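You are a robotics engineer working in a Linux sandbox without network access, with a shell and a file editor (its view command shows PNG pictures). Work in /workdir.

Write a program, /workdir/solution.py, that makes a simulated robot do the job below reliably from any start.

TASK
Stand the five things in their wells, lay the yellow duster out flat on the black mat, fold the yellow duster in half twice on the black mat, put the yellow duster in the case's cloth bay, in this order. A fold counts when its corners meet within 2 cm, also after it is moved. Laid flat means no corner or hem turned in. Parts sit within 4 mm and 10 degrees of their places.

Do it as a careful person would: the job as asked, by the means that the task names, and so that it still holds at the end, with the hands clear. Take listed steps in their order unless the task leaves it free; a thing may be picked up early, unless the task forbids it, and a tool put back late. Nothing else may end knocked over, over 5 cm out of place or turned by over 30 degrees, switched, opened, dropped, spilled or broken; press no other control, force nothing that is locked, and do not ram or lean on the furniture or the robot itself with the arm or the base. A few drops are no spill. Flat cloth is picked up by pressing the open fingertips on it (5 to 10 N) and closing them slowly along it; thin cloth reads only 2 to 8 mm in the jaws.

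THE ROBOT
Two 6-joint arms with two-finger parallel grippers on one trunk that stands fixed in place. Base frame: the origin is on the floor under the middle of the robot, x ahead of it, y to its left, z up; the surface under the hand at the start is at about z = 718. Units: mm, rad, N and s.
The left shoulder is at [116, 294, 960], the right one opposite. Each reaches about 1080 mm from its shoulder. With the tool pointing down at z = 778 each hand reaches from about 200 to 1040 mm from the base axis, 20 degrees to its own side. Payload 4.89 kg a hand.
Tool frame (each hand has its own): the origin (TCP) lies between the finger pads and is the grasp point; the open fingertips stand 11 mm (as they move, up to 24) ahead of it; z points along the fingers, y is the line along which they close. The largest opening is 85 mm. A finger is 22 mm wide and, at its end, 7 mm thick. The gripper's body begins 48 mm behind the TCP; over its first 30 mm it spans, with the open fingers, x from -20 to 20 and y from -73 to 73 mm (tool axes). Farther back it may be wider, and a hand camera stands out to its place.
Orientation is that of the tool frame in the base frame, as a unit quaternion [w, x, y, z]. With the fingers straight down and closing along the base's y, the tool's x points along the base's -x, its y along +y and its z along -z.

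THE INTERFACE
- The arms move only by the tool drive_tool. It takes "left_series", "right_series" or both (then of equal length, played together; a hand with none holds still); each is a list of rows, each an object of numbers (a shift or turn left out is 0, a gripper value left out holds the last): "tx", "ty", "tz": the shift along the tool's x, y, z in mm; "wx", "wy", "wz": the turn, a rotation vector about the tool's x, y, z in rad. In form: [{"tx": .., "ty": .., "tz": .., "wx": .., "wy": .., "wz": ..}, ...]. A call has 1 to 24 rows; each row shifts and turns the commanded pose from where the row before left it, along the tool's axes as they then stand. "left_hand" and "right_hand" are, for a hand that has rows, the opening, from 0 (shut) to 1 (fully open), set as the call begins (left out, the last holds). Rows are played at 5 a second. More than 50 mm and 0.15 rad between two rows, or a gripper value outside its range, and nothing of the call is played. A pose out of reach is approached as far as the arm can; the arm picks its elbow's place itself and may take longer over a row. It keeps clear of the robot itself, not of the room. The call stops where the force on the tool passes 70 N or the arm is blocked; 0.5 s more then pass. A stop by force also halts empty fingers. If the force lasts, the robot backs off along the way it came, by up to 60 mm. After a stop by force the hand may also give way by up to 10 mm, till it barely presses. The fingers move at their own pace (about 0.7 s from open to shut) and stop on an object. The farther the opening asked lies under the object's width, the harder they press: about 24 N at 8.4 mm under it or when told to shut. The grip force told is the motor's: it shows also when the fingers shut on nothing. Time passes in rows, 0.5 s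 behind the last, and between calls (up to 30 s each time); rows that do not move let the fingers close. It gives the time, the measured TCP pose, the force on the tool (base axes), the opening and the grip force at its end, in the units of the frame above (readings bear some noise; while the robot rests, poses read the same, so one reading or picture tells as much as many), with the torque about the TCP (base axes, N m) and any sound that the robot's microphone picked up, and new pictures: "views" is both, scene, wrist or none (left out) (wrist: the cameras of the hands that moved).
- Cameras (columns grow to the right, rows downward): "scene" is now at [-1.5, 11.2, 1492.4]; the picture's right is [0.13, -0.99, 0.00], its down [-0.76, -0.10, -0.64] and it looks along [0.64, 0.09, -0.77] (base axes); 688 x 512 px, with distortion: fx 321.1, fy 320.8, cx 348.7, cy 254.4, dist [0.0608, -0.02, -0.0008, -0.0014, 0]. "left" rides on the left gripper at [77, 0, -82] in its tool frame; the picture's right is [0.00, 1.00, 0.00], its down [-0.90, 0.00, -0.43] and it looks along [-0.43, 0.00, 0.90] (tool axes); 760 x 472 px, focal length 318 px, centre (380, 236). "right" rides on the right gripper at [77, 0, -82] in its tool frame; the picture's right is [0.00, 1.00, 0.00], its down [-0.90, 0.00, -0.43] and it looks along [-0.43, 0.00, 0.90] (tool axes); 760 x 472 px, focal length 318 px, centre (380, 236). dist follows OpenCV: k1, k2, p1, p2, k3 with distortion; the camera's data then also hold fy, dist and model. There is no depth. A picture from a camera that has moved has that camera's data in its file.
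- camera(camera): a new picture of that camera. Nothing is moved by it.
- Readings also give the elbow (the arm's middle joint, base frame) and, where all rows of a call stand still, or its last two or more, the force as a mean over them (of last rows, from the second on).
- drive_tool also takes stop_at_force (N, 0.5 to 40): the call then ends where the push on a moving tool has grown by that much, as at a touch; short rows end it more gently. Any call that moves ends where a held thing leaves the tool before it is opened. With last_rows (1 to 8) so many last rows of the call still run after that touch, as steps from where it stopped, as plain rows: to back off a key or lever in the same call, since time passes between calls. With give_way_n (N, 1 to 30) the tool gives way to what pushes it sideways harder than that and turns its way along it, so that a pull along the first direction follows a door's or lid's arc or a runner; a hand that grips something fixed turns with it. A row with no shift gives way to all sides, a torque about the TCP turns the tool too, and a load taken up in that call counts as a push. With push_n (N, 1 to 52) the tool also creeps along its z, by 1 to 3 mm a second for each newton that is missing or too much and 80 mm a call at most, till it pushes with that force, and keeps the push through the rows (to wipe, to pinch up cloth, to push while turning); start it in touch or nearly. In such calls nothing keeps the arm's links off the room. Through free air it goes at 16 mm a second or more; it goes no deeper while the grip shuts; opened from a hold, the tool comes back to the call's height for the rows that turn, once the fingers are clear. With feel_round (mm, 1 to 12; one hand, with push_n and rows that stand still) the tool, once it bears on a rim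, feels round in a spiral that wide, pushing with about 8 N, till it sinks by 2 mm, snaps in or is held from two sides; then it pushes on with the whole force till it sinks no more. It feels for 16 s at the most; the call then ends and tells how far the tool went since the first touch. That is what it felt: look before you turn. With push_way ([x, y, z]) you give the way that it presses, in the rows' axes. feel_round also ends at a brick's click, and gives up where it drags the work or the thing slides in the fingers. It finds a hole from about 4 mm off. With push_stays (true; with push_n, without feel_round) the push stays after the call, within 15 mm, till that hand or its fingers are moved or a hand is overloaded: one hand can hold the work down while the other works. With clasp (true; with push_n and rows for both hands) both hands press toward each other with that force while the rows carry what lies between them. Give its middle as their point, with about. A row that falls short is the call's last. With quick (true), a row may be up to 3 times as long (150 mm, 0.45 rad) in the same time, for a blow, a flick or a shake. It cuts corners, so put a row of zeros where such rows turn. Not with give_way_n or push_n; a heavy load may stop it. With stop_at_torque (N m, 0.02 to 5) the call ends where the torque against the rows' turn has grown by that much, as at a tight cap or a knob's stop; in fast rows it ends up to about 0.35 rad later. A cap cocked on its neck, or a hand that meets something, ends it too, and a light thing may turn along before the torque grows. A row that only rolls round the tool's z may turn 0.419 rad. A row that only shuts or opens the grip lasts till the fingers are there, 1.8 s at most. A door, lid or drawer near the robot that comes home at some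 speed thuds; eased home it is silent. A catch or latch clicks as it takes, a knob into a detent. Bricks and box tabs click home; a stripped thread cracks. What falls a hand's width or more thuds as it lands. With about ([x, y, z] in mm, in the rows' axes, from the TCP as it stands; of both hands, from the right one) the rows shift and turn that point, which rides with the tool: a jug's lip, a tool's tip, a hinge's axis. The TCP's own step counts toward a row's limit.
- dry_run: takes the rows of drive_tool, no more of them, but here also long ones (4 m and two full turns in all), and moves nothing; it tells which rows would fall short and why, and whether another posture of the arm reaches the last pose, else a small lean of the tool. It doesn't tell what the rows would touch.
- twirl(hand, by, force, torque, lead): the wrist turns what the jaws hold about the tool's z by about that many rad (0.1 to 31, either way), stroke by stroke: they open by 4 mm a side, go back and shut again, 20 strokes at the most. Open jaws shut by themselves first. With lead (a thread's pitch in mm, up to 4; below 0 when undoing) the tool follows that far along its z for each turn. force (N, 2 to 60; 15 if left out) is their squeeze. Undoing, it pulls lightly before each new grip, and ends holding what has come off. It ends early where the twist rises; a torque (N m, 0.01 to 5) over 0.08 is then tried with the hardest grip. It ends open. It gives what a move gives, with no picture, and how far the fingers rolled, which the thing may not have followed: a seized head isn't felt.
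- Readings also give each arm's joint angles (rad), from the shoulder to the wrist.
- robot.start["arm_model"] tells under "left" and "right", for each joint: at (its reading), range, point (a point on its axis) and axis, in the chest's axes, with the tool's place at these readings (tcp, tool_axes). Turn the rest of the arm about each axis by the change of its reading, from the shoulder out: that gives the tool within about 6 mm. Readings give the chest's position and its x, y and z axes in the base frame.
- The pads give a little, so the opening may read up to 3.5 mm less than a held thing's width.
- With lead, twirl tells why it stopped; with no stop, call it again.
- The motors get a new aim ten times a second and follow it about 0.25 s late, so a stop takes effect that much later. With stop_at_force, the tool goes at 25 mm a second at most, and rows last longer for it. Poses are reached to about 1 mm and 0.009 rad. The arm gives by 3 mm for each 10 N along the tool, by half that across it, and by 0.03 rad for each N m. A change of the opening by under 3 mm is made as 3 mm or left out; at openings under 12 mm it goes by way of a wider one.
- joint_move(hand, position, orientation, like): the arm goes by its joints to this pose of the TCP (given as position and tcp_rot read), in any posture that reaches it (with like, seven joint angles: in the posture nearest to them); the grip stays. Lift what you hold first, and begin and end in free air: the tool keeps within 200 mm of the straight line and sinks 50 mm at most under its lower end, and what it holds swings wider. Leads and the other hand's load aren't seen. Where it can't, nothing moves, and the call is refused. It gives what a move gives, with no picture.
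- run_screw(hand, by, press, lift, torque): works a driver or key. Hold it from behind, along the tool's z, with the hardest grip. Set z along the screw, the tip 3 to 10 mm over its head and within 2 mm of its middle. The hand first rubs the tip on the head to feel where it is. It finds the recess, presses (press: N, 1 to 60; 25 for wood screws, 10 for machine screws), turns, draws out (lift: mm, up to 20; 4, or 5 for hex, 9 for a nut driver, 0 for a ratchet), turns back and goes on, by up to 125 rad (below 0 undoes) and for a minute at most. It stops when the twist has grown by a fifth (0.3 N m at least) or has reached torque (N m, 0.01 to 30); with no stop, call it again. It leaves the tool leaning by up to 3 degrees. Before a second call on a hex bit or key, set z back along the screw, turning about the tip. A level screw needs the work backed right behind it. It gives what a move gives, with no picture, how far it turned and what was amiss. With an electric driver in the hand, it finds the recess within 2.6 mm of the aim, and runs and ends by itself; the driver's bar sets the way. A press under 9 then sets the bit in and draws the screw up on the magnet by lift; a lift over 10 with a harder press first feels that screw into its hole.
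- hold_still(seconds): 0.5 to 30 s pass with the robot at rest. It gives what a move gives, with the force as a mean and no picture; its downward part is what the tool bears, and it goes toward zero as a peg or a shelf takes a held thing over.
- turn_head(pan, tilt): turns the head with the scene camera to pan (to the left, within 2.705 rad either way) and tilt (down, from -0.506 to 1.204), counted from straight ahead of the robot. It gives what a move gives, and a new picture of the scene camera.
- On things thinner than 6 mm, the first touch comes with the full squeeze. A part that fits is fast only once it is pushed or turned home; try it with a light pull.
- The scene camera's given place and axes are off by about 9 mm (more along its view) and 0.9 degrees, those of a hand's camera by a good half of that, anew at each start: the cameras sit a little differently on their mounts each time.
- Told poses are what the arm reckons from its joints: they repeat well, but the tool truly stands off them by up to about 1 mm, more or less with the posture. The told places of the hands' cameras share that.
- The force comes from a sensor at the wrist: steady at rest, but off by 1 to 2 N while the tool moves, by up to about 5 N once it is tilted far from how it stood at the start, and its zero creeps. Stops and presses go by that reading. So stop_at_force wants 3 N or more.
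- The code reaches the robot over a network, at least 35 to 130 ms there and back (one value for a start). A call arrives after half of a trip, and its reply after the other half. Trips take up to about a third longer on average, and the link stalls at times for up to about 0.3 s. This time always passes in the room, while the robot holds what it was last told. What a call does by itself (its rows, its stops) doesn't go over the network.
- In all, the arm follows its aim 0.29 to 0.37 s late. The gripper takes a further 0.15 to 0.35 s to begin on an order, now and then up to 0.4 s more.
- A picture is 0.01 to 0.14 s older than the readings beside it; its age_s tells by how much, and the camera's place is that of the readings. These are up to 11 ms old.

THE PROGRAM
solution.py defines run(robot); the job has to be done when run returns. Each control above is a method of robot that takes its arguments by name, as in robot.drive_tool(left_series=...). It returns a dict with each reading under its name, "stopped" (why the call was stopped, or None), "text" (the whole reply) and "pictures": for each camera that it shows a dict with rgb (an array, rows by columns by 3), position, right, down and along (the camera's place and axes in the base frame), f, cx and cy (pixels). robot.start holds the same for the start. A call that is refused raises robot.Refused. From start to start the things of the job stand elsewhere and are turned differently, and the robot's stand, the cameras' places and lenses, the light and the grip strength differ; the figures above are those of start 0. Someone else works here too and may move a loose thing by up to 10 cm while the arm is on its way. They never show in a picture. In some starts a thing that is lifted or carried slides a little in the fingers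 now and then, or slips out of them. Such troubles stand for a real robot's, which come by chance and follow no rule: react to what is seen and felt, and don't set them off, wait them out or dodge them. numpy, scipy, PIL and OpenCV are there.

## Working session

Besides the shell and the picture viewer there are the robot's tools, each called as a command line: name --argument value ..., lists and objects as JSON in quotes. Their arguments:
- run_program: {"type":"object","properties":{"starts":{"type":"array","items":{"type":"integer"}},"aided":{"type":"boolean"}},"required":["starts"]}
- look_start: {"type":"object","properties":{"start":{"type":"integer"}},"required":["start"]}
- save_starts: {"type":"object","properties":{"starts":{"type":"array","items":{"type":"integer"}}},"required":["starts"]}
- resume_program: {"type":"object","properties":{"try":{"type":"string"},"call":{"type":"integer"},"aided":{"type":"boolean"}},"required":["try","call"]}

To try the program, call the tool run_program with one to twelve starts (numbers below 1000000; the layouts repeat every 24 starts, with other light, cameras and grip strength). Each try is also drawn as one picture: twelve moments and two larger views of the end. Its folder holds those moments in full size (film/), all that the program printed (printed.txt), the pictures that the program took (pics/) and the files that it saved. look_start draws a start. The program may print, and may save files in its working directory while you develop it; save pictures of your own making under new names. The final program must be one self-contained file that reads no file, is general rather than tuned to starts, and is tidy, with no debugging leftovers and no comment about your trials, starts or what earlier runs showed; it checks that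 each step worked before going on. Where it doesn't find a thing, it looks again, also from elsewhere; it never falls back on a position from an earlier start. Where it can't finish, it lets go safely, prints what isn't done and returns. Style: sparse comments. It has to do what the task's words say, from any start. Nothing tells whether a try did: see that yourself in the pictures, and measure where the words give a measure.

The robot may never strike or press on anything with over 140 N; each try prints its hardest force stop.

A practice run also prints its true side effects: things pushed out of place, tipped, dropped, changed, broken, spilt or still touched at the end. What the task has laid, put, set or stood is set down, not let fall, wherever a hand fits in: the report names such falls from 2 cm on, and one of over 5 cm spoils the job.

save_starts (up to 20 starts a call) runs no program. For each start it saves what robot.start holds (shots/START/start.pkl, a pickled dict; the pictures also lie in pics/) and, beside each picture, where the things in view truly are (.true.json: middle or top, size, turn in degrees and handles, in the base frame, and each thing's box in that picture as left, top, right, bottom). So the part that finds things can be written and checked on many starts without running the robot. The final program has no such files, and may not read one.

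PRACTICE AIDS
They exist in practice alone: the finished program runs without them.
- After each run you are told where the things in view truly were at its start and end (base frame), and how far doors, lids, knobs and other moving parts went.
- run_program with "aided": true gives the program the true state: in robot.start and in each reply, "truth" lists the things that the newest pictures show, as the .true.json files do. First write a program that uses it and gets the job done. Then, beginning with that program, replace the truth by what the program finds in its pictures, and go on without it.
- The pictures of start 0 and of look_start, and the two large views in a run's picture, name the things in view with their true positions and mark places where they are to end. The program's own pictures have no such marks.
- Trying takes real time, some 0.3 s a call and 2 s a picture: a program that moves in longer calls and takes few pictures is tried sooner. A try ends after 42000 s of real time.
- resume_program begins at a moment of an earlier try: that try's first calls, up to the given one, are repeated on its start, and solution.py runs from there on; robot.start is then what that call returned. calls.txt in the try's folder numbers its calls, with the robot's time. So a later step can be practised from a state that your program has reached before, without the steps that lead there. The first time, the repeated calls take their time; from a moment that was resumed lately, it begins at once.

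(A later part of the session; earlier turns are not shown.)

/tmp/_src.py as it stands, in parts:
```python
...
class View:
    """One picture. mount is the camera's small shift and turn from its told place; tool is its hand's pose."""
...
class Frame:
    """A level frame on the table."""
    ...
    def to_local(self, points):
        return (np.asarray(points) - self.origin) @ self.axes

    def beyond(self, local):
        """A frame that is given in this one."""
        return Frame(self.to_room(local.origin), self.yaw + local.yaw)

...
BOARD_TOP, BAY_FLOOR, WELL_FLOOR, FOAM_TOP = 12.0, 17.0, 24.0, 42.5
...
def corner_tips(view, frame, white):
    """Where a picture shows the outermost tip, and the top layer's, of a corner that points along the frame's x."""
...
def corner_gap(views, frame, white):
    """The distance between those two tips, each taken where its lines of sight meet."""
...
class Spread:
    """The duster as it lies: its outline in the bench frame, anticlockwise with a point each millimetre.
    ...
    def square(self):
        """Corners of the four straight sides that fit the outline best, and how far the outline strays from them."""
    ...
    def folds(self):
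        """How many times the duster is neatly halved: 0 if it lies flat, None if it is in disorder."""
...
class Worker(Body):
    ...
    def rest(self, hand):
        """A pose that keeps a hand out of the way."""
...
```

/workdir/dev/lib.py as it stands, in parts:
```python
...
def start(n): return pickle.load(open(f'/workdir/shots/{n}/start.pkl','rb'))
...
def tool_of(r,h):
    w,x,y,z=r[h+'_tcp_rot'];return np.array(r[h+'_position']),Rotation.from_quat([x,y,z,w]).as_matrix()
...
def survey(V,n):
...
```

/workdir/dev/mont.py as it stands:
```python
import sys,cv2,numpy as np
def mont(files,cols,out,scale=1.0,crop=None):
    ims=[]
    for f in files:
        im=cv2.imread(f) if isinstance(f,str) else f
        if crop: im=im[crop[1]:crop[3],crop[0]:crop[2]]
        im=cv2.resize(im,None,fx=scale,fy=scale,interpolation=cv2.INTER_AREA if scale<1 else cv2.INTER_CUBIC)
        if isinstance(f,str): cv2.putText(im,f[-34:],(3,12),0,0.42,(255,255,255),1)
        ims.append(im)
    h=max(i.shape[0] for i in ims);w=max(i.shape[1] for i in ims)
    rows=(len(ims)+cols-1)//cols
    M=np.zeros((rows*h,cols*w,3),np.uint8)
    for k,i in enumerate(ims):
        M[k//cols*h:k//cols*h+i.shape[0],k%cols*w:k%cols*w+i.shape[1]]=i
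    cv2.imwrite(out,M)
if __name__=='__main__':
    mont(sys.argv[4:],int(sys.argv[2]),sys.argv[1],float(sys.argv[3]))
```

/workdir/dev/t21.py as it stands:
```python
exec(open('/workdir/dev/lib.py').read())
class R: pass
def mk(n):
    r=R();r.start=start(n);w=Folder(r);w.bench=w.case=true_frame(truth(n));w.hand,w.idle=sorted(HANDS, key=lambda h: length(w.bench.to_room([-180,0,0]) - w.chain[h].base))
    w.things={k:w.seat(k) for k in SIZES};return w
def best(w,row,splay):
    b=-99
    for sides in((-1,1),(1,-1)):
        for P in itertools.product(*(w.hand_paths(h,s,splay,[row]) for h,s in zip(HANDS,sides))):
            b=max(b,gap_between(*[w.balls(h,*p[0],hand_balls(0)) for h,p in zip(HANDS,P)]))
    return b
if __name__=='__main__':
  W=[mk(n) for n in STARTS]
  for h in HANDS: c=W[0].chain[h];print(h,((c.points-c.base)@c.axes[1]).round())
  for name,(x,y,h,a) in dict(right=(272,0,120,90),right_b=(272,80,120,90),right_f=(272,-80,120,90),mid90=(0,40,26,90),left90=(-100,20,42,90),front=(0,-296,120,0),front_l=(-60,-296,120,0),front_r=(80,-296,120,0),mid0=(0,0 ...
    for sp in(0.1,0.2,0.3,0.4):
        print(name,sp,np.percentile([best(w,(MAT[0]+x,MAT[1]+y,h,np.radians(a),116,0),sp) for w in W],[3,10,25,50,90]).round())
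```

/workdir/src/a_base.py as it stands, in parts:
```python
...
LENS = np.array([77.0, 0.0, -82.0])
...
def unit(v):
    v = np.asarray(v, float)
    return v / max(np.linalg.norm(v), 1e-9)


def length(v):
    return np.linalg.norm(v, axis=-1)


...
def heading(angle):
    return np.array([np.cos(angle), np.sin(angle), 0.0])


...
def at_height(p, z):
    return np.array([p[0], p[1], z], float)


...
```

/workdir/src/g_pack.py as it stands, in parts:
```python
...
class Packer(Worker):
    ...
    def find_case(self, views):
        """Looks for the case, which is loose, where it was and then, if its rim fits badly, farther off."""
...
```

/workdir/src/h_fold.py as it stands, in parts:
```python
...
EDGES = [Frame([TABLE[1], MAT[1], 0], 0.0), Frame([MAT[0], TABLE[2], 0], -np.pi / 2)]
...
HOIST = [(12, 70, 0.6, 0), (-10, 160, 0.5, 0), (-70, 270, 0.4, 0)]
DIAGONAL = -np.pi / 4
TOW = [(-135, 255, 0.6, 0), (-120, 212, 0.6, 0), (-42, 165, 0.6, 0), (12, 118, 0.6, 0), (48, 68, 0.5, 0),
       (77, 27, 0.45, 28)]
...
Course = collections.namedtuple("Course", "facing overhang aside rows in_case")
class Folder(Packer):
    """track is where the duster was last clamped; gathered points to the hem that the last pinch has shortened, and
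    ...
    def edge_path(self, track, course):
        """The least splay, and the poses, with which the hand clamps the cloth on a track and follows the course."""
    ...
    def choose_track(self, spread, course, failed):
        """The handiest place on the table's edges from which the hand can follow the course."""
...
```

View /workdir/runs/092_start5008/film.png

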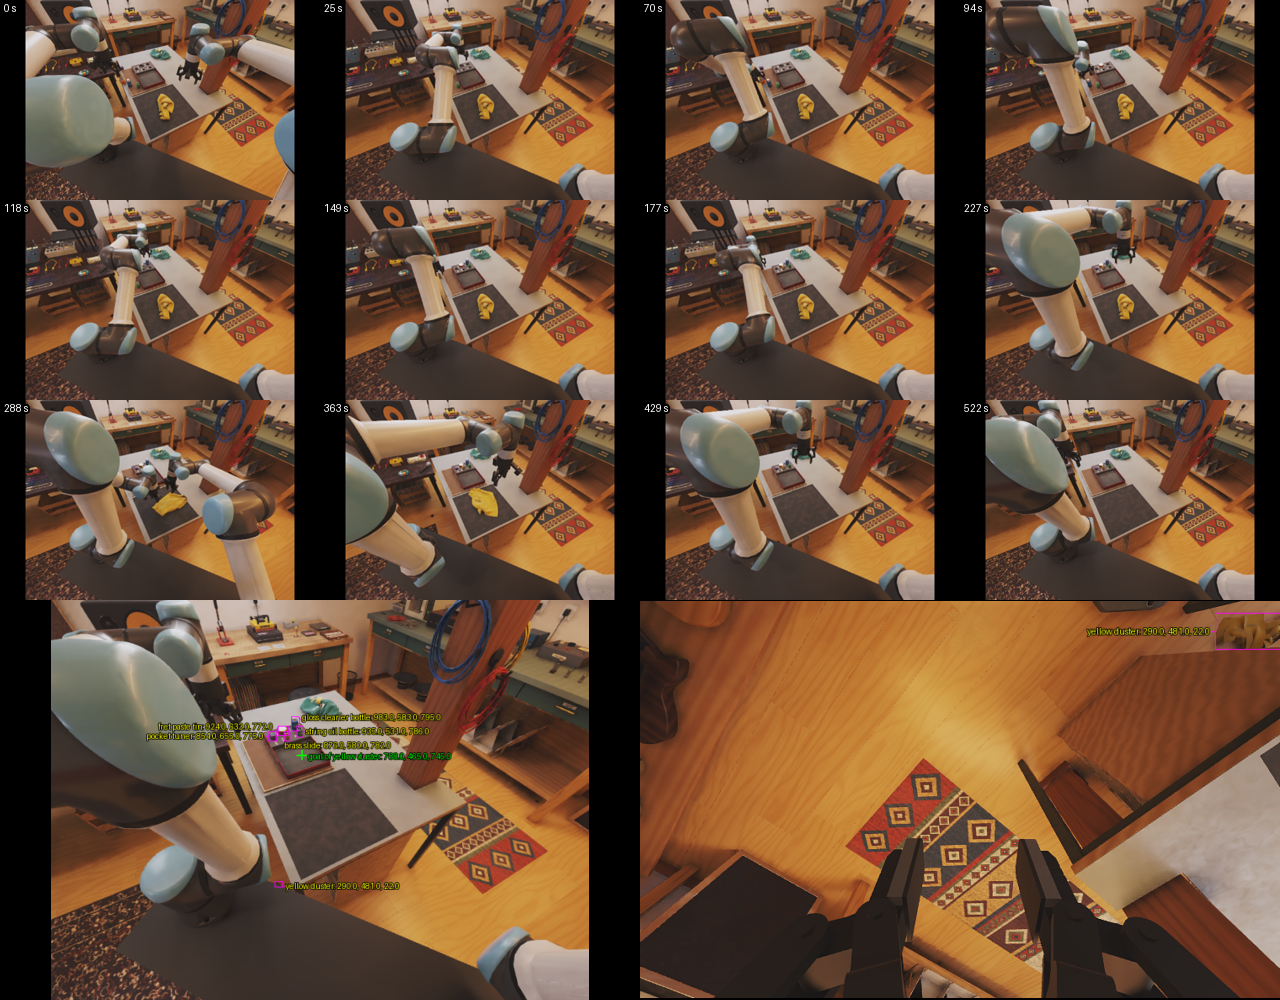

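```bash
cd /workdir; cp solution.py dev/solution_092.py; cp -r src dev/src_092; ls runs/092_start5008 runs/092_start5008/pics | head -80; tail -n 90 runs/092_start5008/calls.txt | cut -c1-170; cat src/x_trace.py; cat src/x_h.py | head -30; cat src/x_e.py
```

```text
runs/092_start5008:
calls.txt
film
film.png
pics
printed.txt
solution.py

runs/092_start5008/pics:
000_left.json
000_left.png
000_right.json
000_right.png
000_scene.json
000_scene.png
005_left.json
005_left.png
009_left.json
009_left.png
013_left.json
013_left.png
017_left.json
017_left.png
021_left.json
021_left.png
024_left.json
024_left.png
035_left.json
035_left.png
044_left.json
044_left.png
055_left.json
055_left.png
063_left.json
063_left.png
072_left.json
072_left.png
079_left.json
079_left.png
090_left.json
090_left.png
097_left.json
097_left.png
108_left.json
108_left.png
116_left.json
116_left.png
119_left.json
119_left.png
124_left.json
124_left.png
127_left.json
127_left.png
131_left.json
131_left.png
147_left.json
147_left.png
151_left.json
151_left.png
154_left.json
154_left.png
169_left.json
169_left.png
172_left.json
172_left.png
176_left.json
176_left.png
191_left.json
191_left.png
194_left.json
194_left.png
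197_left.json
197_left.png
216_left.json
216_left.png
219_left.json
219_left.png
223_left.json
223_left.png
228_left.json
141 320.2 s camera
142 324.4 s drive_tool
143 325.4 s drive_tool
144 325.4 s camera
145 334.7 s drive_tool
146 336.3 s drive_tool
147 338.7 s drive_tool
148 340.0 s drive_tool
149 342.7 s drive_tool
150 348.3 s drive_tool
151 353.8 s drive_tool
152 356.0 s drive_tool
153 357.3 s drive_tool
154 358.3 s drive_tool
155 363.4 s drive_tool
156 364.4 s drive_tool
157 364.4 s camera
158 369.4 s drive_tool
159 370.4 s drive_tool
160 370.4 s camera
161 374.6 s drive_tool
162 375.6 s drive_tool
163 375.6 s camera
164 379.1 s drive_tool
165 384.1 s drive_tool
166 386.4 s drive_tool
167 387.7 s drive_tool
168 390.9 s drive_tool
169 396.2 s drive_tool
170 397.2 s drive_tool
171 398.1 s drive_tool
172 398.9 s drive_tool
173 401.0 s drive_tool
174 401.8 s drive_tool
175 407.4 s drive_tool
176 408.6 s drive_tool
177 414.2 s drive_tool
178 418.0 s drive_tool
179 418.9 s drive_tool
180 418.9 s camera
181 423.9 s drive_tool
182 424.9 s drive_tool
183 424.9 s camera
184 429.1 s drive_tool
185 430.1 s drive_tool
186 430.1 s camera
187 431.6 s drive_tool
188 437.2 s drive_tool
189 439.6 s drive_tool
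190 440.5 s drive_tool
191 440.6 s camera
192 445.2 s drive_tool
193 446.1 s drive_tool
194 446.1 s camera
195 447.5 s drive_tool
196 452.9 s drive_tool
197 453.9 s drive_tool
198 453.9 s camera
199 458.9 s drive_tool
200 459.9 s drive_tool
201 459.9 s camera
202 464.1 s drive_tool
203 465.0 s drive_tool
204 465.1 s camera
205 466.6 s drive_tool
206 472.2 s drive_tool
207 475.7 s drive_tool
208 476.7 s drive_tool
209 476.7 s camera
210 481.3 s drive_tool
211 482.2 s drive_tool
212 482.3 s camera
213 486.5 s drive_tool
214 487.4 s drive_tool
215 487.5 s camera
216 489.0 s drive_tool
217 494.6 s drive_tool
218 496.3 s drive_tool
219 497.3 s drive_tool
220 497.3 s camera
221 502.0 s drive_tool
222 503.0 s drive_tool
223 503.0 s camera
224 508.6 s drive_tool
225 511.6 s drive_tool
226 512.5 s drive_tool
227 512.7 s camera
228 519.0 s drive_tool
229 520.8 s drive_tool
230 521.7 s drive_tool


import pickle,time,traceback
NAMES={'cleaner':'gloss cleaner bottle','oil':'string oil bottle','tuner':'pocket tuner','tin':'fret paste tin','slide':'brass slide'}
def r1(v): return np.round(np.asarray(v,float),1).tolist()
def r0(v): return np.round(np.asarray(v,float)).astype(int).tolist()
class Rec:
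    def __init__(s,r): s.r=r;s.log=[];s.T={};s.bal=[];s.n=0;s.f=open('trace.txt','w');s.t0=time.time()
    def __getattr__(s,k): return getattr(s.r,k)
    def say(s,*a): print(s.n,'t%.0f/%.0f'%(s.w.reading['time_s'],time.time()-s.t0),*a,file=s.f,flush=True)
    def camera(s,**k):
        r=s.r.camera(**k);s.n+=1;s.log.append({**s.w.reading,**r,'n':s.n})
        for t in r.get('truth',[]): s.T[t['name']]=t
        return r
    def drive_tool(s,**k):
        r=s.r.drive_tool(**k);s.n+=1
        if r['stopped'] or 'feel_round' in k: s.say('   STOP',('feel ' if 'feel_round' in k else '')+(r['stopped'] or 'none')[11:70],r1(np.subtract(r['left_position'],s.w.reading['left_position'])),r['left_force'],r['right_force'])
        elif 'short' in r['text']: s.say('   SHORT',[l for l in r['text'].split('\n') if 'short' in l][0][:250])
        return r
    def save(s):
        w=s.w;pickle.dump(dict(log=s.log,mount=w.mount,bench=(w.bench.origin,w.bench.yaw),white=w.white,hand=w.hand,start={k:v for k,v in s.r.start.items()}),open('log2.pkl','wb'))
def trace(w,name,after):
    f=getattr(w,name)
    def g(*a,**k):
        try: r=f(*a,**k)
        except Trouble as e: w.robot.say('TROUBLE in',name,e);raise
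        after(r,*a);return r
    setattr(w,name,g)
def trace_pack(w):
    R=w.robot
    def err(t): return r1((t.middle-R.T[NAMES[t.name]]['centre'])@w.bench.axes) if NAMES[t.name] in R.T else ''
    trace(w,'well_in',lambda r,*a:R.say('well',r1(w.bench.to_local(r.middle)[:2]-WELLS[r.name][:2]),r1(np.degrees(w.case.yaw-w.bench.yaw))))
    trace(w,'find',lambda r,v,n,*a:R.say('found',n,round(r[0],2),*(r0(w.bench.to_local(r[1].middle)),'tilt',r0(np.degrees(np.arccos(min(1,r[1].axes[2,2])))),'err',err(r[1]),r[1].sunk) if r[1] else ()))
    trace(w,'pick',lambda r,n,pose,o,wd:R.say('picked',n,'lean',r0(np.degrees(np.arccos(-pose[1][2,2]))),'open',o,w.width(w.hand),'held',r1(r.middle),r1(np.degrees(r.axes[:2,2]))))
    trace(w,'in_hand',lambda r,*a:R.say('in_hand',r1(r[0].middle),r1(np.degrees(r[0].axes[:2,2])),'err',err(r[0].moved(*r[1].tool)),R.T.get(NAMES[r[0].name],{}).get('tilt')))
    trace(w,'lower',lambda r,pose,*a:R.say('lowered',r,r1((w.pose(w.hand)[0]-pose[0])@w.bench.axes),w.force(w.hand)))
def mis(C):
    D=length(C[:,None]-C);return r1([min(max(D[0,1],D[2,3]),max(D[0,3],D[1,2])),D.max()])
def trace_cloth(w):
    R=w.robot;R.k=0;w.chosen=None
    def seen(S,*a):
        d=R.T.get('yellow duster');R.k+=1
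        for r in R.log: r.setdefault('k',R.k)
        R.say('cloth',R.k,S.folds(),'area %.3f stray %.1f'%(S.share,S.square()[1]),r0(length(S.square()[0]-np.roll(S.square()[0],1,0))),d and (r0(w.bench.to_local(d['own_corners'])-MAT),d['lies_open'],r0(d['top_z']-w.bench.origin[2]),mis(np.array(d['own_corners']))))
    for r in R.log: r['k']=0
    trace(w,'see_cloth',seen)
    def pinched(r,P,*a): R.say('pinch',[(h[0],r0(w.bench.to_local(w.pose(h)[0])-MAT),w.width(h)) for h in P])
    jw=w.jaws
    def jaws(o,rows=1,**k):
        r=jw(o,rows,**k)
        if rows==5 and 'push_n' in k: pinched(0,o)
        return r
    w.jaws=jaws
    def clamped(P,*a): pinched(0,[w.hand]);R.say('carry splay',round(np.degrees(w.track.yaw)),r0(np.degrees(np.arcsin(P[0][1][:,2]@w.bench.axes@w.track.axes[:,1]))))
    trace(w,'clamp',clamped)
    trace(w,'far_end_shift',lambda r:R.say('carry aimed',r1(r@w.bench.axes@w.track.axes[:,0]),'yellow duster' in R.T and r0(w.track.to_local(w.bench.to_local(R.T['yellow duster']['own_corners'])))))
    for n in('send',): trace(w,n,lambda *a:0)
    trace(w,'shake_out',lambda r,*a:R.say('draw',round(np.degrees(bearing(w.gathered))),1));trace(w,'pat',lambda r,S:r and R.say('fold pat%d'%len(S.curls())));[trace(w,n,lambda r,S,*a,n=n:R.say('fold',n,*a)) for n in('fold','fold_again','stow')]
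    trace(w,'carry',lambda r,P,*a:R.say('carry',[(h[0],r0(w.bench.to_local(w.pose(h)[0])-MAT),r0(max(np.degrees(np.arccos(min(1,-q[2,2]))) for p,q in P[h]))) for h in P]))
def boot(robot,run):
    D=pickle.load(open('/workdir/runs/%s/log2.pkl'%run,'rb'))
    robot.start.setdefault('arm_model',D['start']['arm_model'])
    R=Rec(robot);w=R.w=Folder(R);w.mount=D['mount'];w.bench=w.case=Frame(*D['bench']);w.white=D['white'];w.hand=D['hand'];w.idle=HANDS[w.hand=='left']
    return R,w
def tc(w): return w.bench.to_local(w.robot.T['yellow duster']['own_corners'])*[1,1,0]
def closeups(w):
    def more(S,*a):
        if S.share<.56 and S.square()[1]<12 and (S.folds() or not on_mat(S.middle)):
            w.robot.k+=.5;[w.look_from(w.hand,S.middle,230 if S.share<.4 else 300,np.pi/2+yaw,0.15) for yaw in(-2,0,2)*bool(on_mat(S.middle))*(S.share<.4)]
            if not on_mat(S.middle): c=max(S.square()[0],key=lambda c:c[0]-c[1]);[w.look_from(w.hand,c+[-15,15,20],170,np.radians(yaw),.42) for yaw in(90,135,180)]
            for r in w.robot.log: r.setdefault('k',w.robot.k)
            w.robot.k=int(w.robot.k)
    trace(w,'see_cloth',more)
def corners(w):
    r=w.robot.camera(camera='left');w.im=r['pictures']['left']['rgb'];return w.bench.to_local(w.robot.T['yellow duster']['own_corners'])
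def press(w,h,spot,rot,o,push):
    p=w.bench.to_room(at_height(spot,tip_reach(o)+3))
    w.travel(h,p+UP*40,rot,grip=o);w.follow({h:[(p+UP*12,rot),(p+UP*5,rot),(p+UP*2,rot)]},step=20);w.jaws({h:o},rows=4,push_n=push)
def up(w,h): w.move(h,w.pose(h)[0]+UP*50,step=15)
IM=[]
def shot(w,tag):
    im=w.im[170:400,240:520,::-1].copy();cv2.putText(im,tag,(3,13),0,.45,(255,255,255));IM.append(im)
def sheet(cols):
    while len(IM)%cols: IM.append(IM[0]*0)
    cv2.imwrite('/workdir/dev/m1.png',np.vstack([np.hstack(IM[i:i+cols]) for i in range(0,len(IM),cols)]))
import os
def job():
    q=open('/workdir/dev/which').read().strip().split('\n');open('/workdir/dev/which','w').write('\n'.join(q[1:]));print(q[0]);run,rest=q[0].split(None,1);return run,eval(rest)
IM=pickle.load(open('/workdir/dev/shots.pkl','rb')) if os.path.exists('/workdir/dev/shots.pkl') else []
def shot(w,tag,box=(195,345,280,480)):
    im=cv2.resize(w.im[box[0]:box[1],box[2]:box[3],::-1],(200,150),interpolation=cv2.INTER_AREA);cv2.putText(im,tag,(3,13),0,.45,(255,255,255));IM.append(im)
def sheet(cols):
    pickle.dump(IM,open('/workdir/dev/shots.pkl','wb'))
    while len(IM)%cols: IM.append(IM[0]*0)
    cv2.imwrite('/workdir/dev/m1.png',np.vstack([np.hstack(IM[i:i+cols]) for i in range(0,len(IM),cols)]))
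def result(w,mid):
    w.park('right');w.look_from('left',mid,230,np.pi/2+.6,0.2);C=corners(w);shot(w,'M%.0f'%mis(C)[1],(56,416,140,620));print('END',r0(C),mis(C))
def slide(w,frm,a0,to,a1,o=60):
    h='left';press(w,h,frm,facing(w.bench.yaw+a0),o,6);z=w.pose(h)[0][2]
    w.move(h,at_height(w.bench.to_room(to),z),facing(w.bench.yaw+a1),step=12,swing=.1,push_n=6);up(w,h)
def tip_pose(w,x,y,z,lean,splay,side,roll,o=0):
    rot=turn(UP*(w.bench.yaw+np.pi/2))@turn([lean,0,0])@turn([0,splay*side,0])@facing(np.pi*roll)
    n=w.bench.axes@[-np.cos(lean),0,np.sin(lean)]
def run(robot):
    run,steps=job();R,w=boot(robot,run);trace_cloth(w)
    def pic(tag,box=(130,400,200,560)): C=corners(w);shot(w,tag,box);R.say('carry',tag,r0(C-MAT))
    trace(w,'clamp',lambda *a:pic('clamp'));trace(w,'carry',lambda *a:pic('carry',(0,472,65,695)))
    try:
        for name,*a in steps:
            if name=='set': globals().update(a[0]);continue
            if name=='track': w.track=EDGES[a[0]];w.open_side=np.radians(a[1]);continue
            mid=lambda:(corners(w),w.bench.to_local(R.T['yellow duster']['centre']))[1]
            if name=='xpat': c=corners(w).mean(0);pat(w,c,unit(at_height(c-mid(),0)),5,((-30,25),(-10,12),(-8,8)))
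            else: getattr(w,name)(w.find_cloth(),*a)
            result(w,mid())
    except Trouble as e: print(e)
    sheet(6);print(''.join(l.split(None,2)[2] for l in open('trace.txt') if 'carry [' not in l and ' cloth ' not in l).replace(', ',','))
```

```bash
cd /workdir; cat runs/092_start5008/pics/154_left.json | head -c 1200; echo; for r in 5003 5007 5008 5009; do ls runs/092_start$r/pics/*.png | wc -l; done; ls runs/092_start5008/film; head -5 runs/092_start5008/calls.txt; cat dev/z2.py; cat dev/ct.sh; cat src/x_all.py; nproc
```

```text
{"position": [694.4, 291.3, 1156.9], "right": [0.3907, -0.9205, 0.002], "down": [-0.8088, -0.3422, 0.4782], "along": [-0.4395, -0.1885, -0.8782], "f": 317.9, "cx": 380.0, "cy": 236.0, "age_s": 0.03}
234
277
46
145
00_0s.png
01_25s.png
02_70s.png
03_94s.png
04_118s.png
05_149s.png
06_177s.png
07_227s.png
08_288s.png
09_363s.png
10_429s.png
11_522s.png
1 5.8 s drive_tool
2 8.4 s drive_tool
3 9.4 s drive_tool
4 9.4 s camera
5 13.1 s drive_tool
exec(open('/workdir/dev/lib.py').read())
# z2.py cols scale half run:k ...
cols,k,half=int(sys.argv[1]),float(sys.argv[2]),int(sys.argv[3]);ims=[]
for a in sys.argv[4:]:
    run,n=a.split(':');run=run.replace('_','_start')
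    for name,V,F,white,T in logs2(run):
        if name==a:
            C=F.to_local(T['own_corners']);m=F.to_local(T['centre']);v=V()[min(1,len(V())-1)]
            t=np.arange(-half,half,1/k);im=v.sample(v.rgb.astype(np.float32),F.grid(m[0]+t,m[1]-t,5))
            im=np.uint8(np.clip((im-60)*255/(np.percentile(im[...,0],99)-60),0,255))[...,::-1].copy()
            for i,c in enumerate(C):
                u=(int((c[0]-m[0]+half)*k),int((m[1]-c[1]+half)*k));cv2.circle(im,u,3,[(0,0,255),(255,0,0),(255,0,255),(255,255,0)][i],-1)
            cv2.putText(im,a+' z'+str(C[:,2].round().astype(int)),(3,13),0,.45,(255,255,255));ims.append(im)
while len(ims)%cols: ims.append(ims[0]*0)
cv2.imwrite('/workdir/dev/m1.png',np.vstack([np.hstack(ims[i:i+cols]) for i in range(0,len(ims),cols)]))
#!/bin/bash
cd /workdir; for d in runs/$1; do echo; echo -n "${d#runs/}: "; python - $d <<'PY'
import sys,re,ast
on=False;last=''
for l in open(sys.argv[1]+'/trace.txt'):
    p=l.split(None,2)[2].strip();o=''
    if p.startswith('cloth'):
        on=True;m=re.match(r'cloth (\d+) (\S+) area (\S+) stray (\S+) (\[.*?\]) (.*)',p);T=ast.literal_eval(m[6]) or (0,0,0,(0,0));a=float(m[3])
        neat=m[2]!='None' or a>.93 or float(m[4])<14 or prev=='fold' if 'prev' in dir() else False
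        o=' #%s:%d'%(m[1],a*100)+(('F%s s%.0f'%(m[2][0],float(m[4]))+(' z%s'%max(c[2] for c in T[0]) if a>.8 else ' M%.0f'%T[3][a<.33])) if neat else '')
    elif p.startswith('pinch'): o=' <'+','.join(str(x[2]) for x in ast.literal_eval(p[6:]))+'>'
    elif p.startswith('draw'): o={'90':'N','180':'W','-90':'S','0':'E'}[p.split()[1]];o=o.lower() if p.split()[2]=='-1' else o
    elif p.startswith('fold'): o=p.split()[1].upper().replace('FOLD_','')
    elif p.startswith('carry aimed'): o=' aim'+p[12:].split(' [[')[0].replace(' ','')
    elif p.startswith('end'): o=' end '+l.split()[1]
    elif on and not p.startswith('carry'):
        if 'TROUBLE in send' in p and 'send' in last: break
        last+=p;o=' {%s %s}'%(l.split()[0],p[:70])
    prev=p.split()[0];print(o,end='')
PY
done
_run,_Folder=run,Folder
def run(robot):
    global Folder
    R=Rec(robot);w=R.w=_Folder(R);trace_pack(w);Folder=lambda r:w
    fs=w.fold_and_stow
    def f(): trace_cloth(w);closeups(w);fs()
    w.fold_and_stow=f
    try: _run(R)
    except Exception: print(traceback.format_exc()[-400:])
    R.say('end');R.save()
2
```

```bash
cd /workdir; cat > dev/pc.py <<'EOF'
# pc.py run cols from step : contact sheet of the program's own pictures
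import sys,glob,cv2,json,numpy as np
run,cols,a,b,step=sys.argv[1],*map(int,sys.argv[2:6]);w=1280//cols
calls=[l.split() for l in open('runs/%s/calls.txt'%run) if 'camera' in l]
fs=sorted([f for f in glob.glob('runs/%s/pics/*.png'%run) if '000_' not in f.split('/')[-1][:4]],key=lambda f:int(f.split('/')[-1].split('_')[0]))
assert len(fs)==len(calls),(len(fs),len(calls))
ims=[]
for i in range(a,min(b,len(fs)),step):
    im=cv2.imread(fs[i])[:400,130:630];im=cv2.resize(im,(w,w*4//5),interpolation=cv2.INTER_AREA);cv2.putText(im,'%d c%s'%(i,calls[i][0]),(2,11),0,.4,(255,255,255));ims.append(im)
while len(ims)%cols: ims.append(ims[0]*0)
cv2.imwrite('dev/m1.png',np.vstack([np.hstack(ims[i:i+cols]) for i in range(0,len(ims),cols)]))
EOF
python dev/pc.py 092_start5007 10 19 400 3
```

```text
(no output)
```

View /workdir/dev/m1.png

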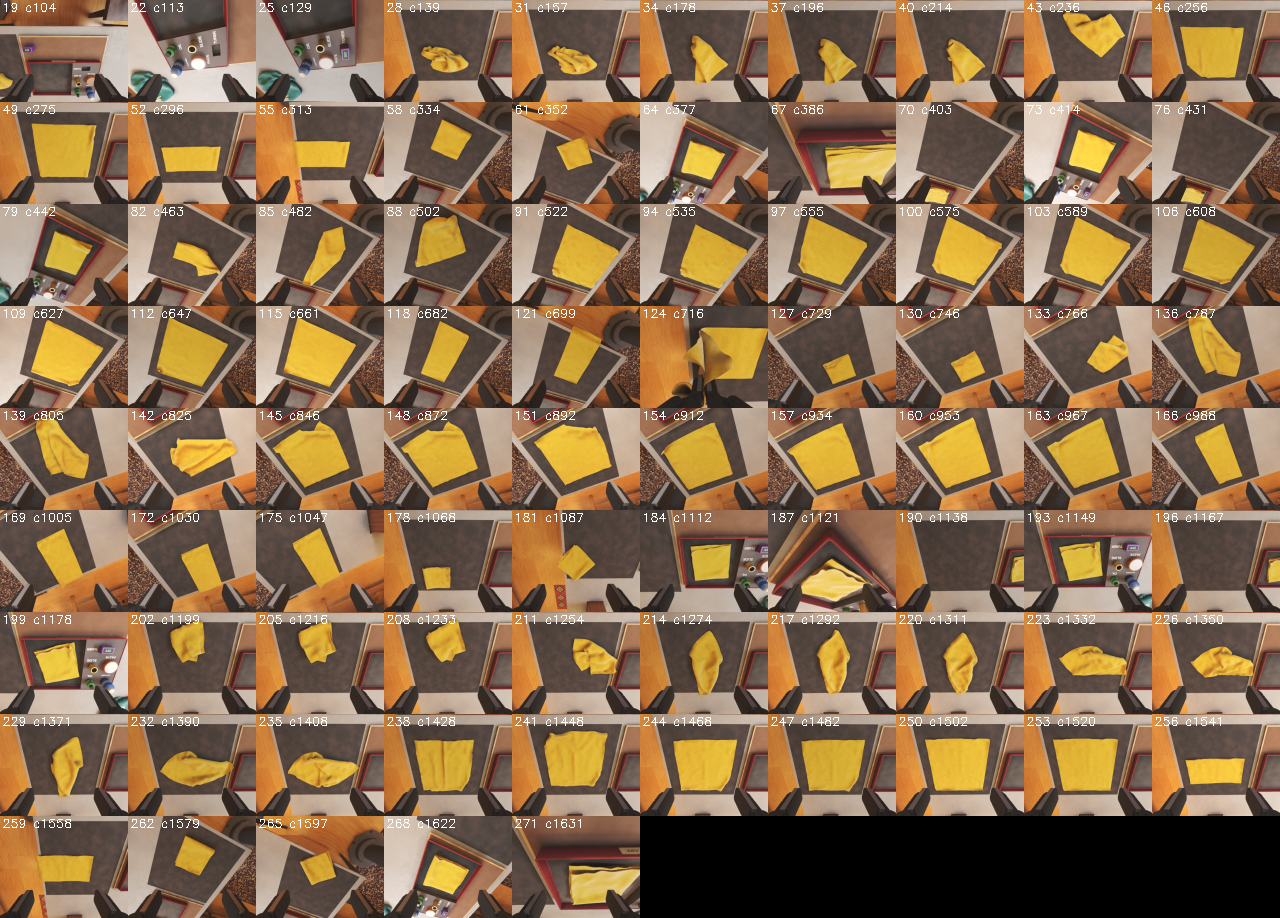

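```bash
cd /workdir; python dev/pc.py 092_start5009 10 25 400 3; cp dev/m1.png dev/m2.png; python dev/pc.py 092_start5007 3 66 69 1; cp dev/m1.png /tmp/a.png;  python dev/pc.py 092_start5007 3 185 188 1; cp dev/m1.png /tmp/b.png; python dev/pc.py 092_start5007 3 271 274 1; python -c "
import cv2,numpy as np
cv2.imwrite('dev/m1.png',np.vstack([cv2.imread(f) for f in('/tmp/a.png','/tmp/b.png','dev/m1.png')]))"
```

```text
(no output)
```

View /workdir/dev/m1.png

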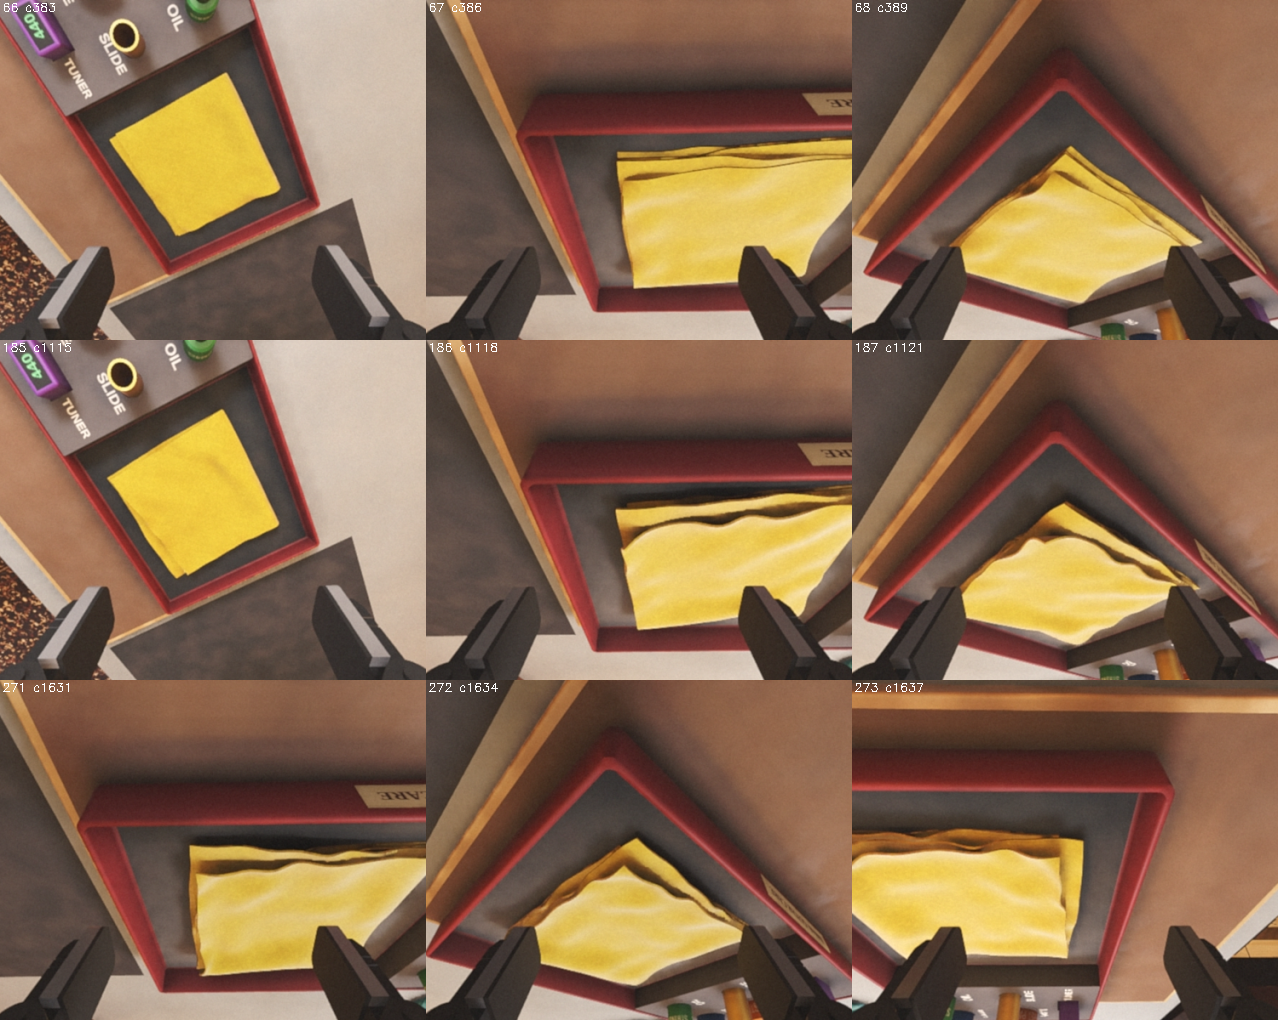

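View /workdir/dev/m2.png

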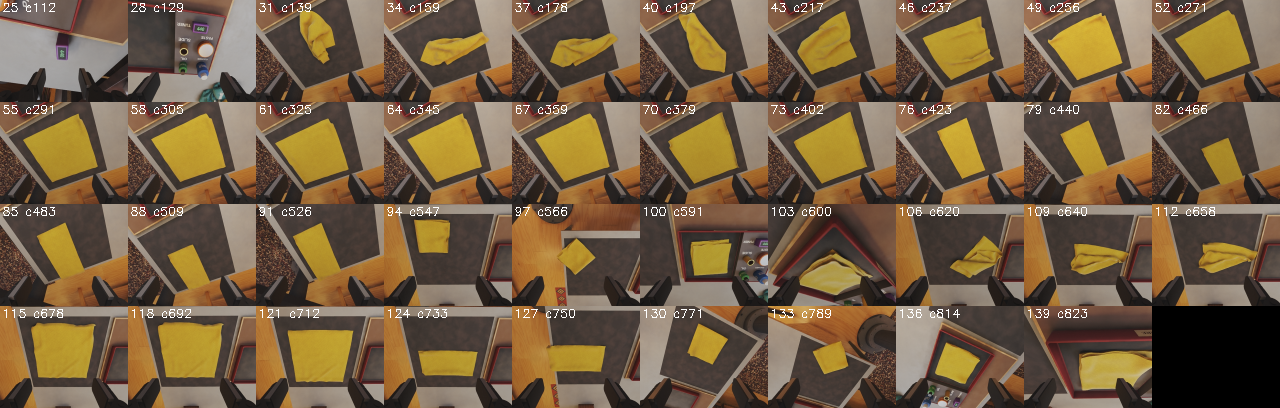

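save_starts --starts '[5000,5001,5002,5003,5004,5005,5006,5007,5008,5009,5010,5011]'

```text
shots/5000: start.pkl, pics/000_scene.true.json, pics/000_right.true.json, pics/000_left.true.json
shots/5001: start.pkl, pics/000_scene.true.json, pics/000_right.true.json, pics/000_left.true.json
shots/5002: start.pkl, pics/000_scene.true.json, pics/000_right.true.json, pics/000_left.true.json
shots/5003: start.pkl, pics/000_scene.true.json, pics/000_right.true.json, pics/000_left.true.json
shots/5004: start.pkl, pics/000_scene.true.json, pics/000_right.true.json, pics/000_left.true.json
shots/5005: start.pkl, pics/000_scene.true.json, pics/000_right.true.json, pics/000_left.true.json
shots/5006: start.pkl, pics/000_scene.true.json, pics/000_right.true.json, pics/000_left.true.json
shots/5007: start.pkl, pics/000_scene.true.json, pics/000_right.true.json, pics/000_left.true.json
shots/5008: start.pkl, pics/000_scene.true.json, pics/000_right.true.json, pics/000_left.true.json
shots/5009: start.pkl, pics/000_scene.true.json, pics/000_right.true.json, pics/000_left.true.json
shots/5010: start.pkl, pics/000_scene.true.json, pics/000_right.true.json, pics/000_left.true.json
shots/5011: start.pkl, pics/000_scene.true.json, pics/000_right.true.json, pics/000_left.true.json
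```

```bash
cd /workdir; cat dev/lib.py; cat dev/t45.py
```

```text
import glob,pickle,json,sys,time,os
sys.path.insert(0,'/workdir/dev')
from mont import mont
SRC=''.join(open(f).read() for f in sorted(glob.glob('/workdir/src/[a-w]_*.py')))
open('/tmp/_src.py','w').write(SRC)
exec(compile(SRC,'/tmp/_src.py','exec'))
np.set_printoptions(suppress=True,precision=2,linewidth=170)
STARTS=sorted(int(os.path.basename(d)) for d in glob.glob('/workdir/shots/*'))
def start(n): return pickle.load(open(f'/workdir/shots/{n}/start.pkl','rb'))
def truth(n):
    T={}
    for f in glob.glob(f'/workdir/shots/{n}/pics/*.true.json'):
        for t in json.load(open(f))['things']: T[t['name']]=t
    return T
def true_frame(T):
    m=T["case's cloth bay"];return Frame(np.array(m['top'])-UP*17,np.radians(m['yaw']))

def tool_of(r,h):
    w,x,y,z=r[h+'_tcp_rot'];return np.array(r[h+'_position']),Rotation.from_quat([x,y,z,w]).as_matrix()
def logs(pat,cal=False):
    for d in sorted(glob.glob('/workdir/runs/'+pat),key=lambda d:int(d.split('start')[1])):
        if not os.path.exists(d+'/log.pkl'): continue
        L=pickle.load(open(d+'/log.pkl','rb'));T={}
        for r in L:
            for t in r.get('truth',[]): T[t['name']]=t
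        V=[View(p,np.zeros(6),tool_of(r,c),r[c+'_width']) for r in L[1:] for c,p in r['pictures'].items()]
        if not cal: yield d,V,T;continue
        m,m2,o,y=pickle.load(open(d+'/cal.pkl','rb'))
        for i,v in enumerate(V): v.remount(m2 if i<2 else m)
        yield d,V,T,Frame(o,y)
def survey(V,n):
    class R: pass
    r=R();r.start=start(n);w=Worker(r);w.find_bench();F=w.bench
    L=V[2:];Rr=V[:2]
    s,F=match_sketch(L[0],F,(-70,0),(215,140),FOAM_TOP,70,np.radians(np.arange(-5,5.1)),3);S=[(L[0],F,(-70,0,FOAM_TOP))];sc=[s]
    for v in L[1:4]:
        s,f=match_sketch(v,F,(-170,0),(110,135),FOAM_TOP,40,np.radians(np.arange(-3,3.1)),2);sc.append(s);S.append((v,f,(-170,0,FOAM_TOP)))
    def mm(v):
        s,f=match_sketch(v,F,MAT[:2],(235,235),0,40,np.radians(np.arange(-3,3.1)),3);sc.append(s);return (v,f,MAT)
    S.append(mm(L[4]))
    m,F=calibrate(S,F)
    m2,_=calibrate([mm(v) for v in Rr],F,True)
    return m,m2,F,np.array(sc)
NAMES={'cleaner':'gloss cleaner bottle','oil':'string oil bottle','tuner':'pocket tuner','tin':'fret paste tin','slide':'brass slide'}
def draw(v,th,size=110,k=2):
    c=v.project(th.middle);im=cv2.resize(cv2.getRectSubPix(v.rgb[...,::-1].copy(),(size,size),tuple(map(float,np.clip(c,0,2000)))),None,fx=k,fy=k,interpolation=cv2.INTER_CUBIC)
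    for u in v.project(th.outline(v.place,3)[0]):
        q=np.int32(((u-c+size/2)*k-.5).round())
        if 0<=q.min() and q.max()<len(im): im[q[1],q[0]]=255,255,0
    return im

def logs2(pat):
    for d in sorted(glob.glob('/workdir/runs/'+pat),key=lambda d:(d.split('_start')[0],int(d.split('start')[1]))):
        if not os.path.exists(d+'/log2.pkl'): continue
        D=pickle.load(open(d+'/log2.pkl','rb'));F=Frame(*D['bench'])
        for k in sorted({r.get('k',0) for r in D['log']}-{0}):
            rs=[r for r in D['log'] if r.get('k')==k];T={t['name']:t for r in rs for t in r.get('truth',[])}
            yield d.split('/')[-1].replace('start','')+':%g'%k,lambda rs=rs:[View(p,D['mount'][c],tool_of(r,c),r[c+'_width']) for r in rs for c,p in r['pictures'].items() if c!='scene'][-3:],F,D['white'],T.get('yellow duster')
def offline(run,k):
    D=pickle.load(open('/workdir/runs/%s/log2.pkl'%run,'rb'))
    class R: pass
    r=R();r.start=D['start'];w=Folder(r);w.bench=w.case=Frame(*D['bench']);w.mount=D['mount'];w.white=D['white'];w.hand=D['hand'];w.idle=HANDS[w.hand=='left']
    rs=[r for r in D['log'] if r.get('k')==k];w.reading=rs[-1]
    return w,[View(p,D['mount'][c],tool_of(r,c),r[c+'_width']) for r in rs for c,p in r['pictures'].items() if c!='scene'][-3:]
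exec(open('/workdir/dev/t21.py').read().split('\nif __name__')[0])
import collections,types
C=collections.Counter();S=types.SimpleNamespace(share=0,middle=MAT)
for n in STARTS[int(sys.argv[1])::2]:
    w=mk(n);o=[min(w.choose_track(S,c,[])[1] for c in cs) for cs in([Course(s*np.pi/2,30,-13*s,TURN_OVER,[]) for s in(-1,1)],[Course(0,45,0,HOIST,TOW)])]
    C[tuple(x//100 for x in o)]+=1
    if max(o)>300: print(n,np.round(o),end=' ')
print(*[(float(a),float(b),c) for (a,b),c in C.items()])
```

```bash
cd /workdir; cat >> dev/lib.py <<'EOF'

def replay(run):
    """Worker and picture getter for an unaided run."""
    fs=sorted([f for f in glob.glob('/workdir/runs/%s/pics/*.png'%run) if not f.split('/')[-1].startswith('000_')],key=lambda f:int(f.split('/')[-1].split('_')[0]))
    class R: pass
    r=R();r.start=start(int(run.split('start')[1]));w=Folder(r)
    C=np.column_stack([[0,1,0],unit([-.9,0,-.43]),unit([-.43,0,.9])])
    p=r.start['pictures']['left'];C=tool_of(r.start,'left')[1].T@np.column_stack([p['right'],p['down'],p['along']])
    def pic(i):
        p=json.load(open(fs[i][:-3]+'json'));p['rgb']=cv2.imread(fs[i])[...,::-1].copy()
        rot=Rotation.from_matrix(np.column_stack([p['right'],p['down'],p['along']])@C.T).as_matrix()
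        return View(p,w.mount[fs[i].split('_')[-1][:-4]],(p['position']-rot@LENS,rot),85)
    it=iter(range(99));w.park=lambda h:0;w.look_from=lambda *a:[pic(next(it))];V=w.survey();w.find_case(V)
    w.n=len(fs);return w,pic
EOF
cat > dev/t50.py <<'EOF'
exec(open('/workdir/dev/lib.py').read())
TR={5000:[[806.0, 219.0, 747.0], [810.0, 221.0, 745.0], [811.0, 222.0, 754.0], [808.0, 223.0, 752.0]],5001:[[757.0, 307.0, 737.0], [754.0, 310.0, 733.0], [755.0, 312.0, 732.0], [757.0, 313.0, 730.0]],5002:[[783.0, 245.0, 745.0], [781.0, 240.0, 743.0], [781.0, 242.0, 741.0], [788.0, 240.0, 747.0]],5004:[[759.0, 165.0, 735.0], [760.0, 165.0, 733.0], [760.0, 163.0, 746.0], [756.0, 166.0, 743.0]],5005:[[767.0, 89.0, 729.0], [772.0, 82.0, 739.0], [764.0, 90.0, 733.0], [767.0, 83.0, 733.0]],5006:[[757.0, 299.0, 744.0], [750.0, 306.0, 737.0], [749.0, 303.0, 737.0], [751.0, 302.0, 735.0]],5007:[[809.0, 186.0, 744.0], [812.0, 184.0, 759.0], [801.0, 191.0, 749.0], [810.0, 181.0, 744.0]],5009:[[801.0, 269.0, 755.0], [799.0, 273.0, 751.0], [799.0, 266.0, 744.0], [798.0, 266.0, 742.0]],5010:[[776.0, 355.0, 742.0], [779.0, 355.0, 740.0], [776.0, 360.0, 751.0], [774.0, 362.0, 750.0]],5011:[[769.0, 12.0, 735.0], [771.0, 12.0, 733.0], [772.0, 13.0, 748.0], [771.0, 15.0, 745.0]]}
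out=[]
for n,C in TR.items():
    w,pic=replay('092_start%d'%n);C=np.array(C)
    for i in {5007:[64,183],5009:[99]}.get(n,[])+[w.n-6]:
        S=Spread([pic(i+k) for k in range(3)],w.bench,w.white,20);c=S.square()[0]
        F=w.bench.beyond(Frame(at_height(c[np.argmax(c @ heading(DIAGONAL))], BAY_FLOOR + 3), DIAGONAL));V=[pic(i+k) for k in range(3,6)]
        M=length(C[:,None]-C).max() if i==w.n-6 else -1
        print(n,i,round(M,1),round(corner_gap(V,F,w.white),1),np.array([list(corner_tips(v,F,w.white)) for v in V])[...,:2].round().astype(int).tolist())
        out.append((f'{n}:{i}',[(dict(rgb=v.rgb,position=v.told_place,right=v.told_axes[:,0],down=v.told_axes[:,1],along=v.told_axes[:,2],f=v.focal[0],cx=380,cy=236),v.mount,v.tool) for v in V],F.origin,F.yaw,w.white,M))
pickle.dump(out,open('dev/gaps092.pkl','wb'))
EOF
python dev/t50.py; cat dev/t49.py
```

```text
5000 54 9.1 12.9 [[[-1, 0], [-16, 5]], [[0, 0], [-18, -3]], [[0, 2], [-15, -9]]]
5001 43 9.2 7.7 [[[0, 1], [-9, 6]], [[0, -1], [-11, 3]], [[0, -1], [-9, -3]]]
5002 47 9.4 12.0 [[[-1, -3], [-15, 4]], [[0, -2], [-16, 0]], [[-1, 0], [-8, -8]]]
5004 42 13.2 12.0 [[[-5, -1], [-16, 9]], [[-4, 1], [-20, 0]], [[-4, 1], [-15, -8]]]
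5005 45 13.2 12.9 [[[-1, -1], [-17, 11]], [[-1, -3], [-19, 5]], [[-1, -3], [-5, -5]]]
5006 46 12.1 12.6 [[[-1, 2], [-16, 10]], [[-1, 2], [-18, 4]], [[-1, 2], [-17, -3]]]
5007 64 -1 22.8 [[[1, -4], [-23, 14]], [[3, -3], [-27, 5]], [[3, -2], [-20, -18]]]
5007 183 -1 25.4 [[[-8, 5], [-39, 10]], [[-8, -1], [-43, -2]], [[-6, -3], [-37, -8]]]
5007 268 16.4 20.7 [[[-5, 3], [-30, 22]], [[-5, 0], [-35, 10]], [[-4, 0], [-28, -2]]]
5009 99 -1 24.8 [[[-4, -4], [-34, 10]], [[-3, -2], [-40, -8]], [[-4, -2], [-34, -15]]]
5009 136 13.7 14.6 [[[-5, 2], [-18, 9]], [[-4, 0], [-23, -3]], [[-3, -1], [-18, -14]]]
5010 47 13.2 12.4 [[[-4, 7], [-14, 12]], [[-4, 7], [-16, 4]], [[-4, 9], [-11, -6]]]
5011 45 15.1 14.9 [[[0, -2], [-15, 7]], [[0, -1], [-18, -3]], [[0, 0], [-13, -13]]]
import sys,re,ast,glob,numpy as np
for d in sorted(sum((glob.glob('/workdir/runs/'+a) for a in sys.argv[2:]),[])):
  L=[l.split(None,2)[2].strip() for l in open(d+'/trace.txt') if 'SHORT' not in l];S=[]
  for i,p in enumerate(L):
    if p.startswith('cloth'):
        m=re.match(r'cloth (\d+) (\S+) area (\S+) stray (\S+) (\[.*?\]) (.*)',p);T=ast.literal_eval(m[6]);S.append((m[1],T))
        if L[i-1]=='fold '+sys.argv[1]:
            C=np.array(S[-2][1][0]);C=C[np.argsort(C[:,2])];u=C[:,0]-222 if abs(int(sp[0]))<45 else -246-C[:,1]
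            print(d.split('/')[-1].replace('start','')+':'+S[-2][0],*sp,'w',w,'u',*u,'z',*C[:,2],'M',round(S[-3][1][3][sys.argv[1]=='stow']),round(T[3][1]),m[3])
    if p.startswith('pinch'): w=ast.literal_eval(p[6:])[0][2]
    if p.startswith('carry splay'): sp=p.split()[2:]
```

```bash
cd /workdir; python dev/pc.py 092_start5003 10 19 100 3; cat > dev/t51.py <<'EOF'
exec(open('/workdir/dev/lib.py').read())
w,pic=replay('092_start5003');print(w.hand,w.bench.to_local(w.chain['left'].base),w.bench.to_local(w.chain['right'].base),w.bench.to_local(w.case.origin),np.degrees(w.bench.yaw))
S=Spread([pic(w.n-3+k) for k in range(3)],w.bench,w.white);print(S.folds(),S.middle)
for c in Course(0,45,0,HOIST,TOW),Course(0,45,0,HOIST,[]),Course(0,45,0,[],[]):
  print([w.edge_path(e.beyond(Frame([0,y,0],0.)),c)[0] for e in EDGES for y in range(-105,106,21)],w.choose_track(S,c,[])[1])
print(w.rest('right'))
EOF
python dev/t51.py; head -c 600 runs/092_start5003/printed.txt; grep -c . runs/092_start5003/printed.txt
```

```text
left [ 459.57 -803.99  239.76] [1020.64 -178.85  239.76] [-0.13  0.2   0.  ] 221.9077203255812
2 [427.52  70.11   0.  ]
[inf, inf, inf, inf, inf, inf, inf, inf, inf, inf, inf, inf, inf, inf, inf, inf, inf, inf, inf, inf, inf, inf] inf
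[0.4, 0.4, 0.4, 0.2, 0.2, 0, 0, 0, 0, 0.2, 0.2, 0, 0, 0, 0, 0, 0, 0, 0.2, 0.2, 0.4, 0.4] 38.51343117220878
[0.4, 0.4, 0.4, 0.2, 0.2, 0, 0, 0, 0, 0.2, 0.2, 0, 0, 0, 0, 0, 0, 0, 0.2, 0.2, 0.4, 0.4] 38.51343117220878
(array([ 480., -560., 1080.]), array([[-1.,  0.,  0.],
       [ 0.,  1.,  0.],
       [-0.,  0., -1.]]))
Looking again: the duster could not be taken at the table's edge.
Looking again: the duster could not be taken at the table's edge.
Looking again: the duster could not be taken at the table's edge.
Looking again: the duster could not be taken at the table's edge.
Looking again: the duster could not be taken at the table's edge.
Looking again: the duster could not be taken at the table's edge.
Looking again: the duster could not be taken at the table's edge.
Looking again: the duster could not be taken at the table's edge.
Looking again: the duster could not be taken at the table's edge.
Lookin50
```

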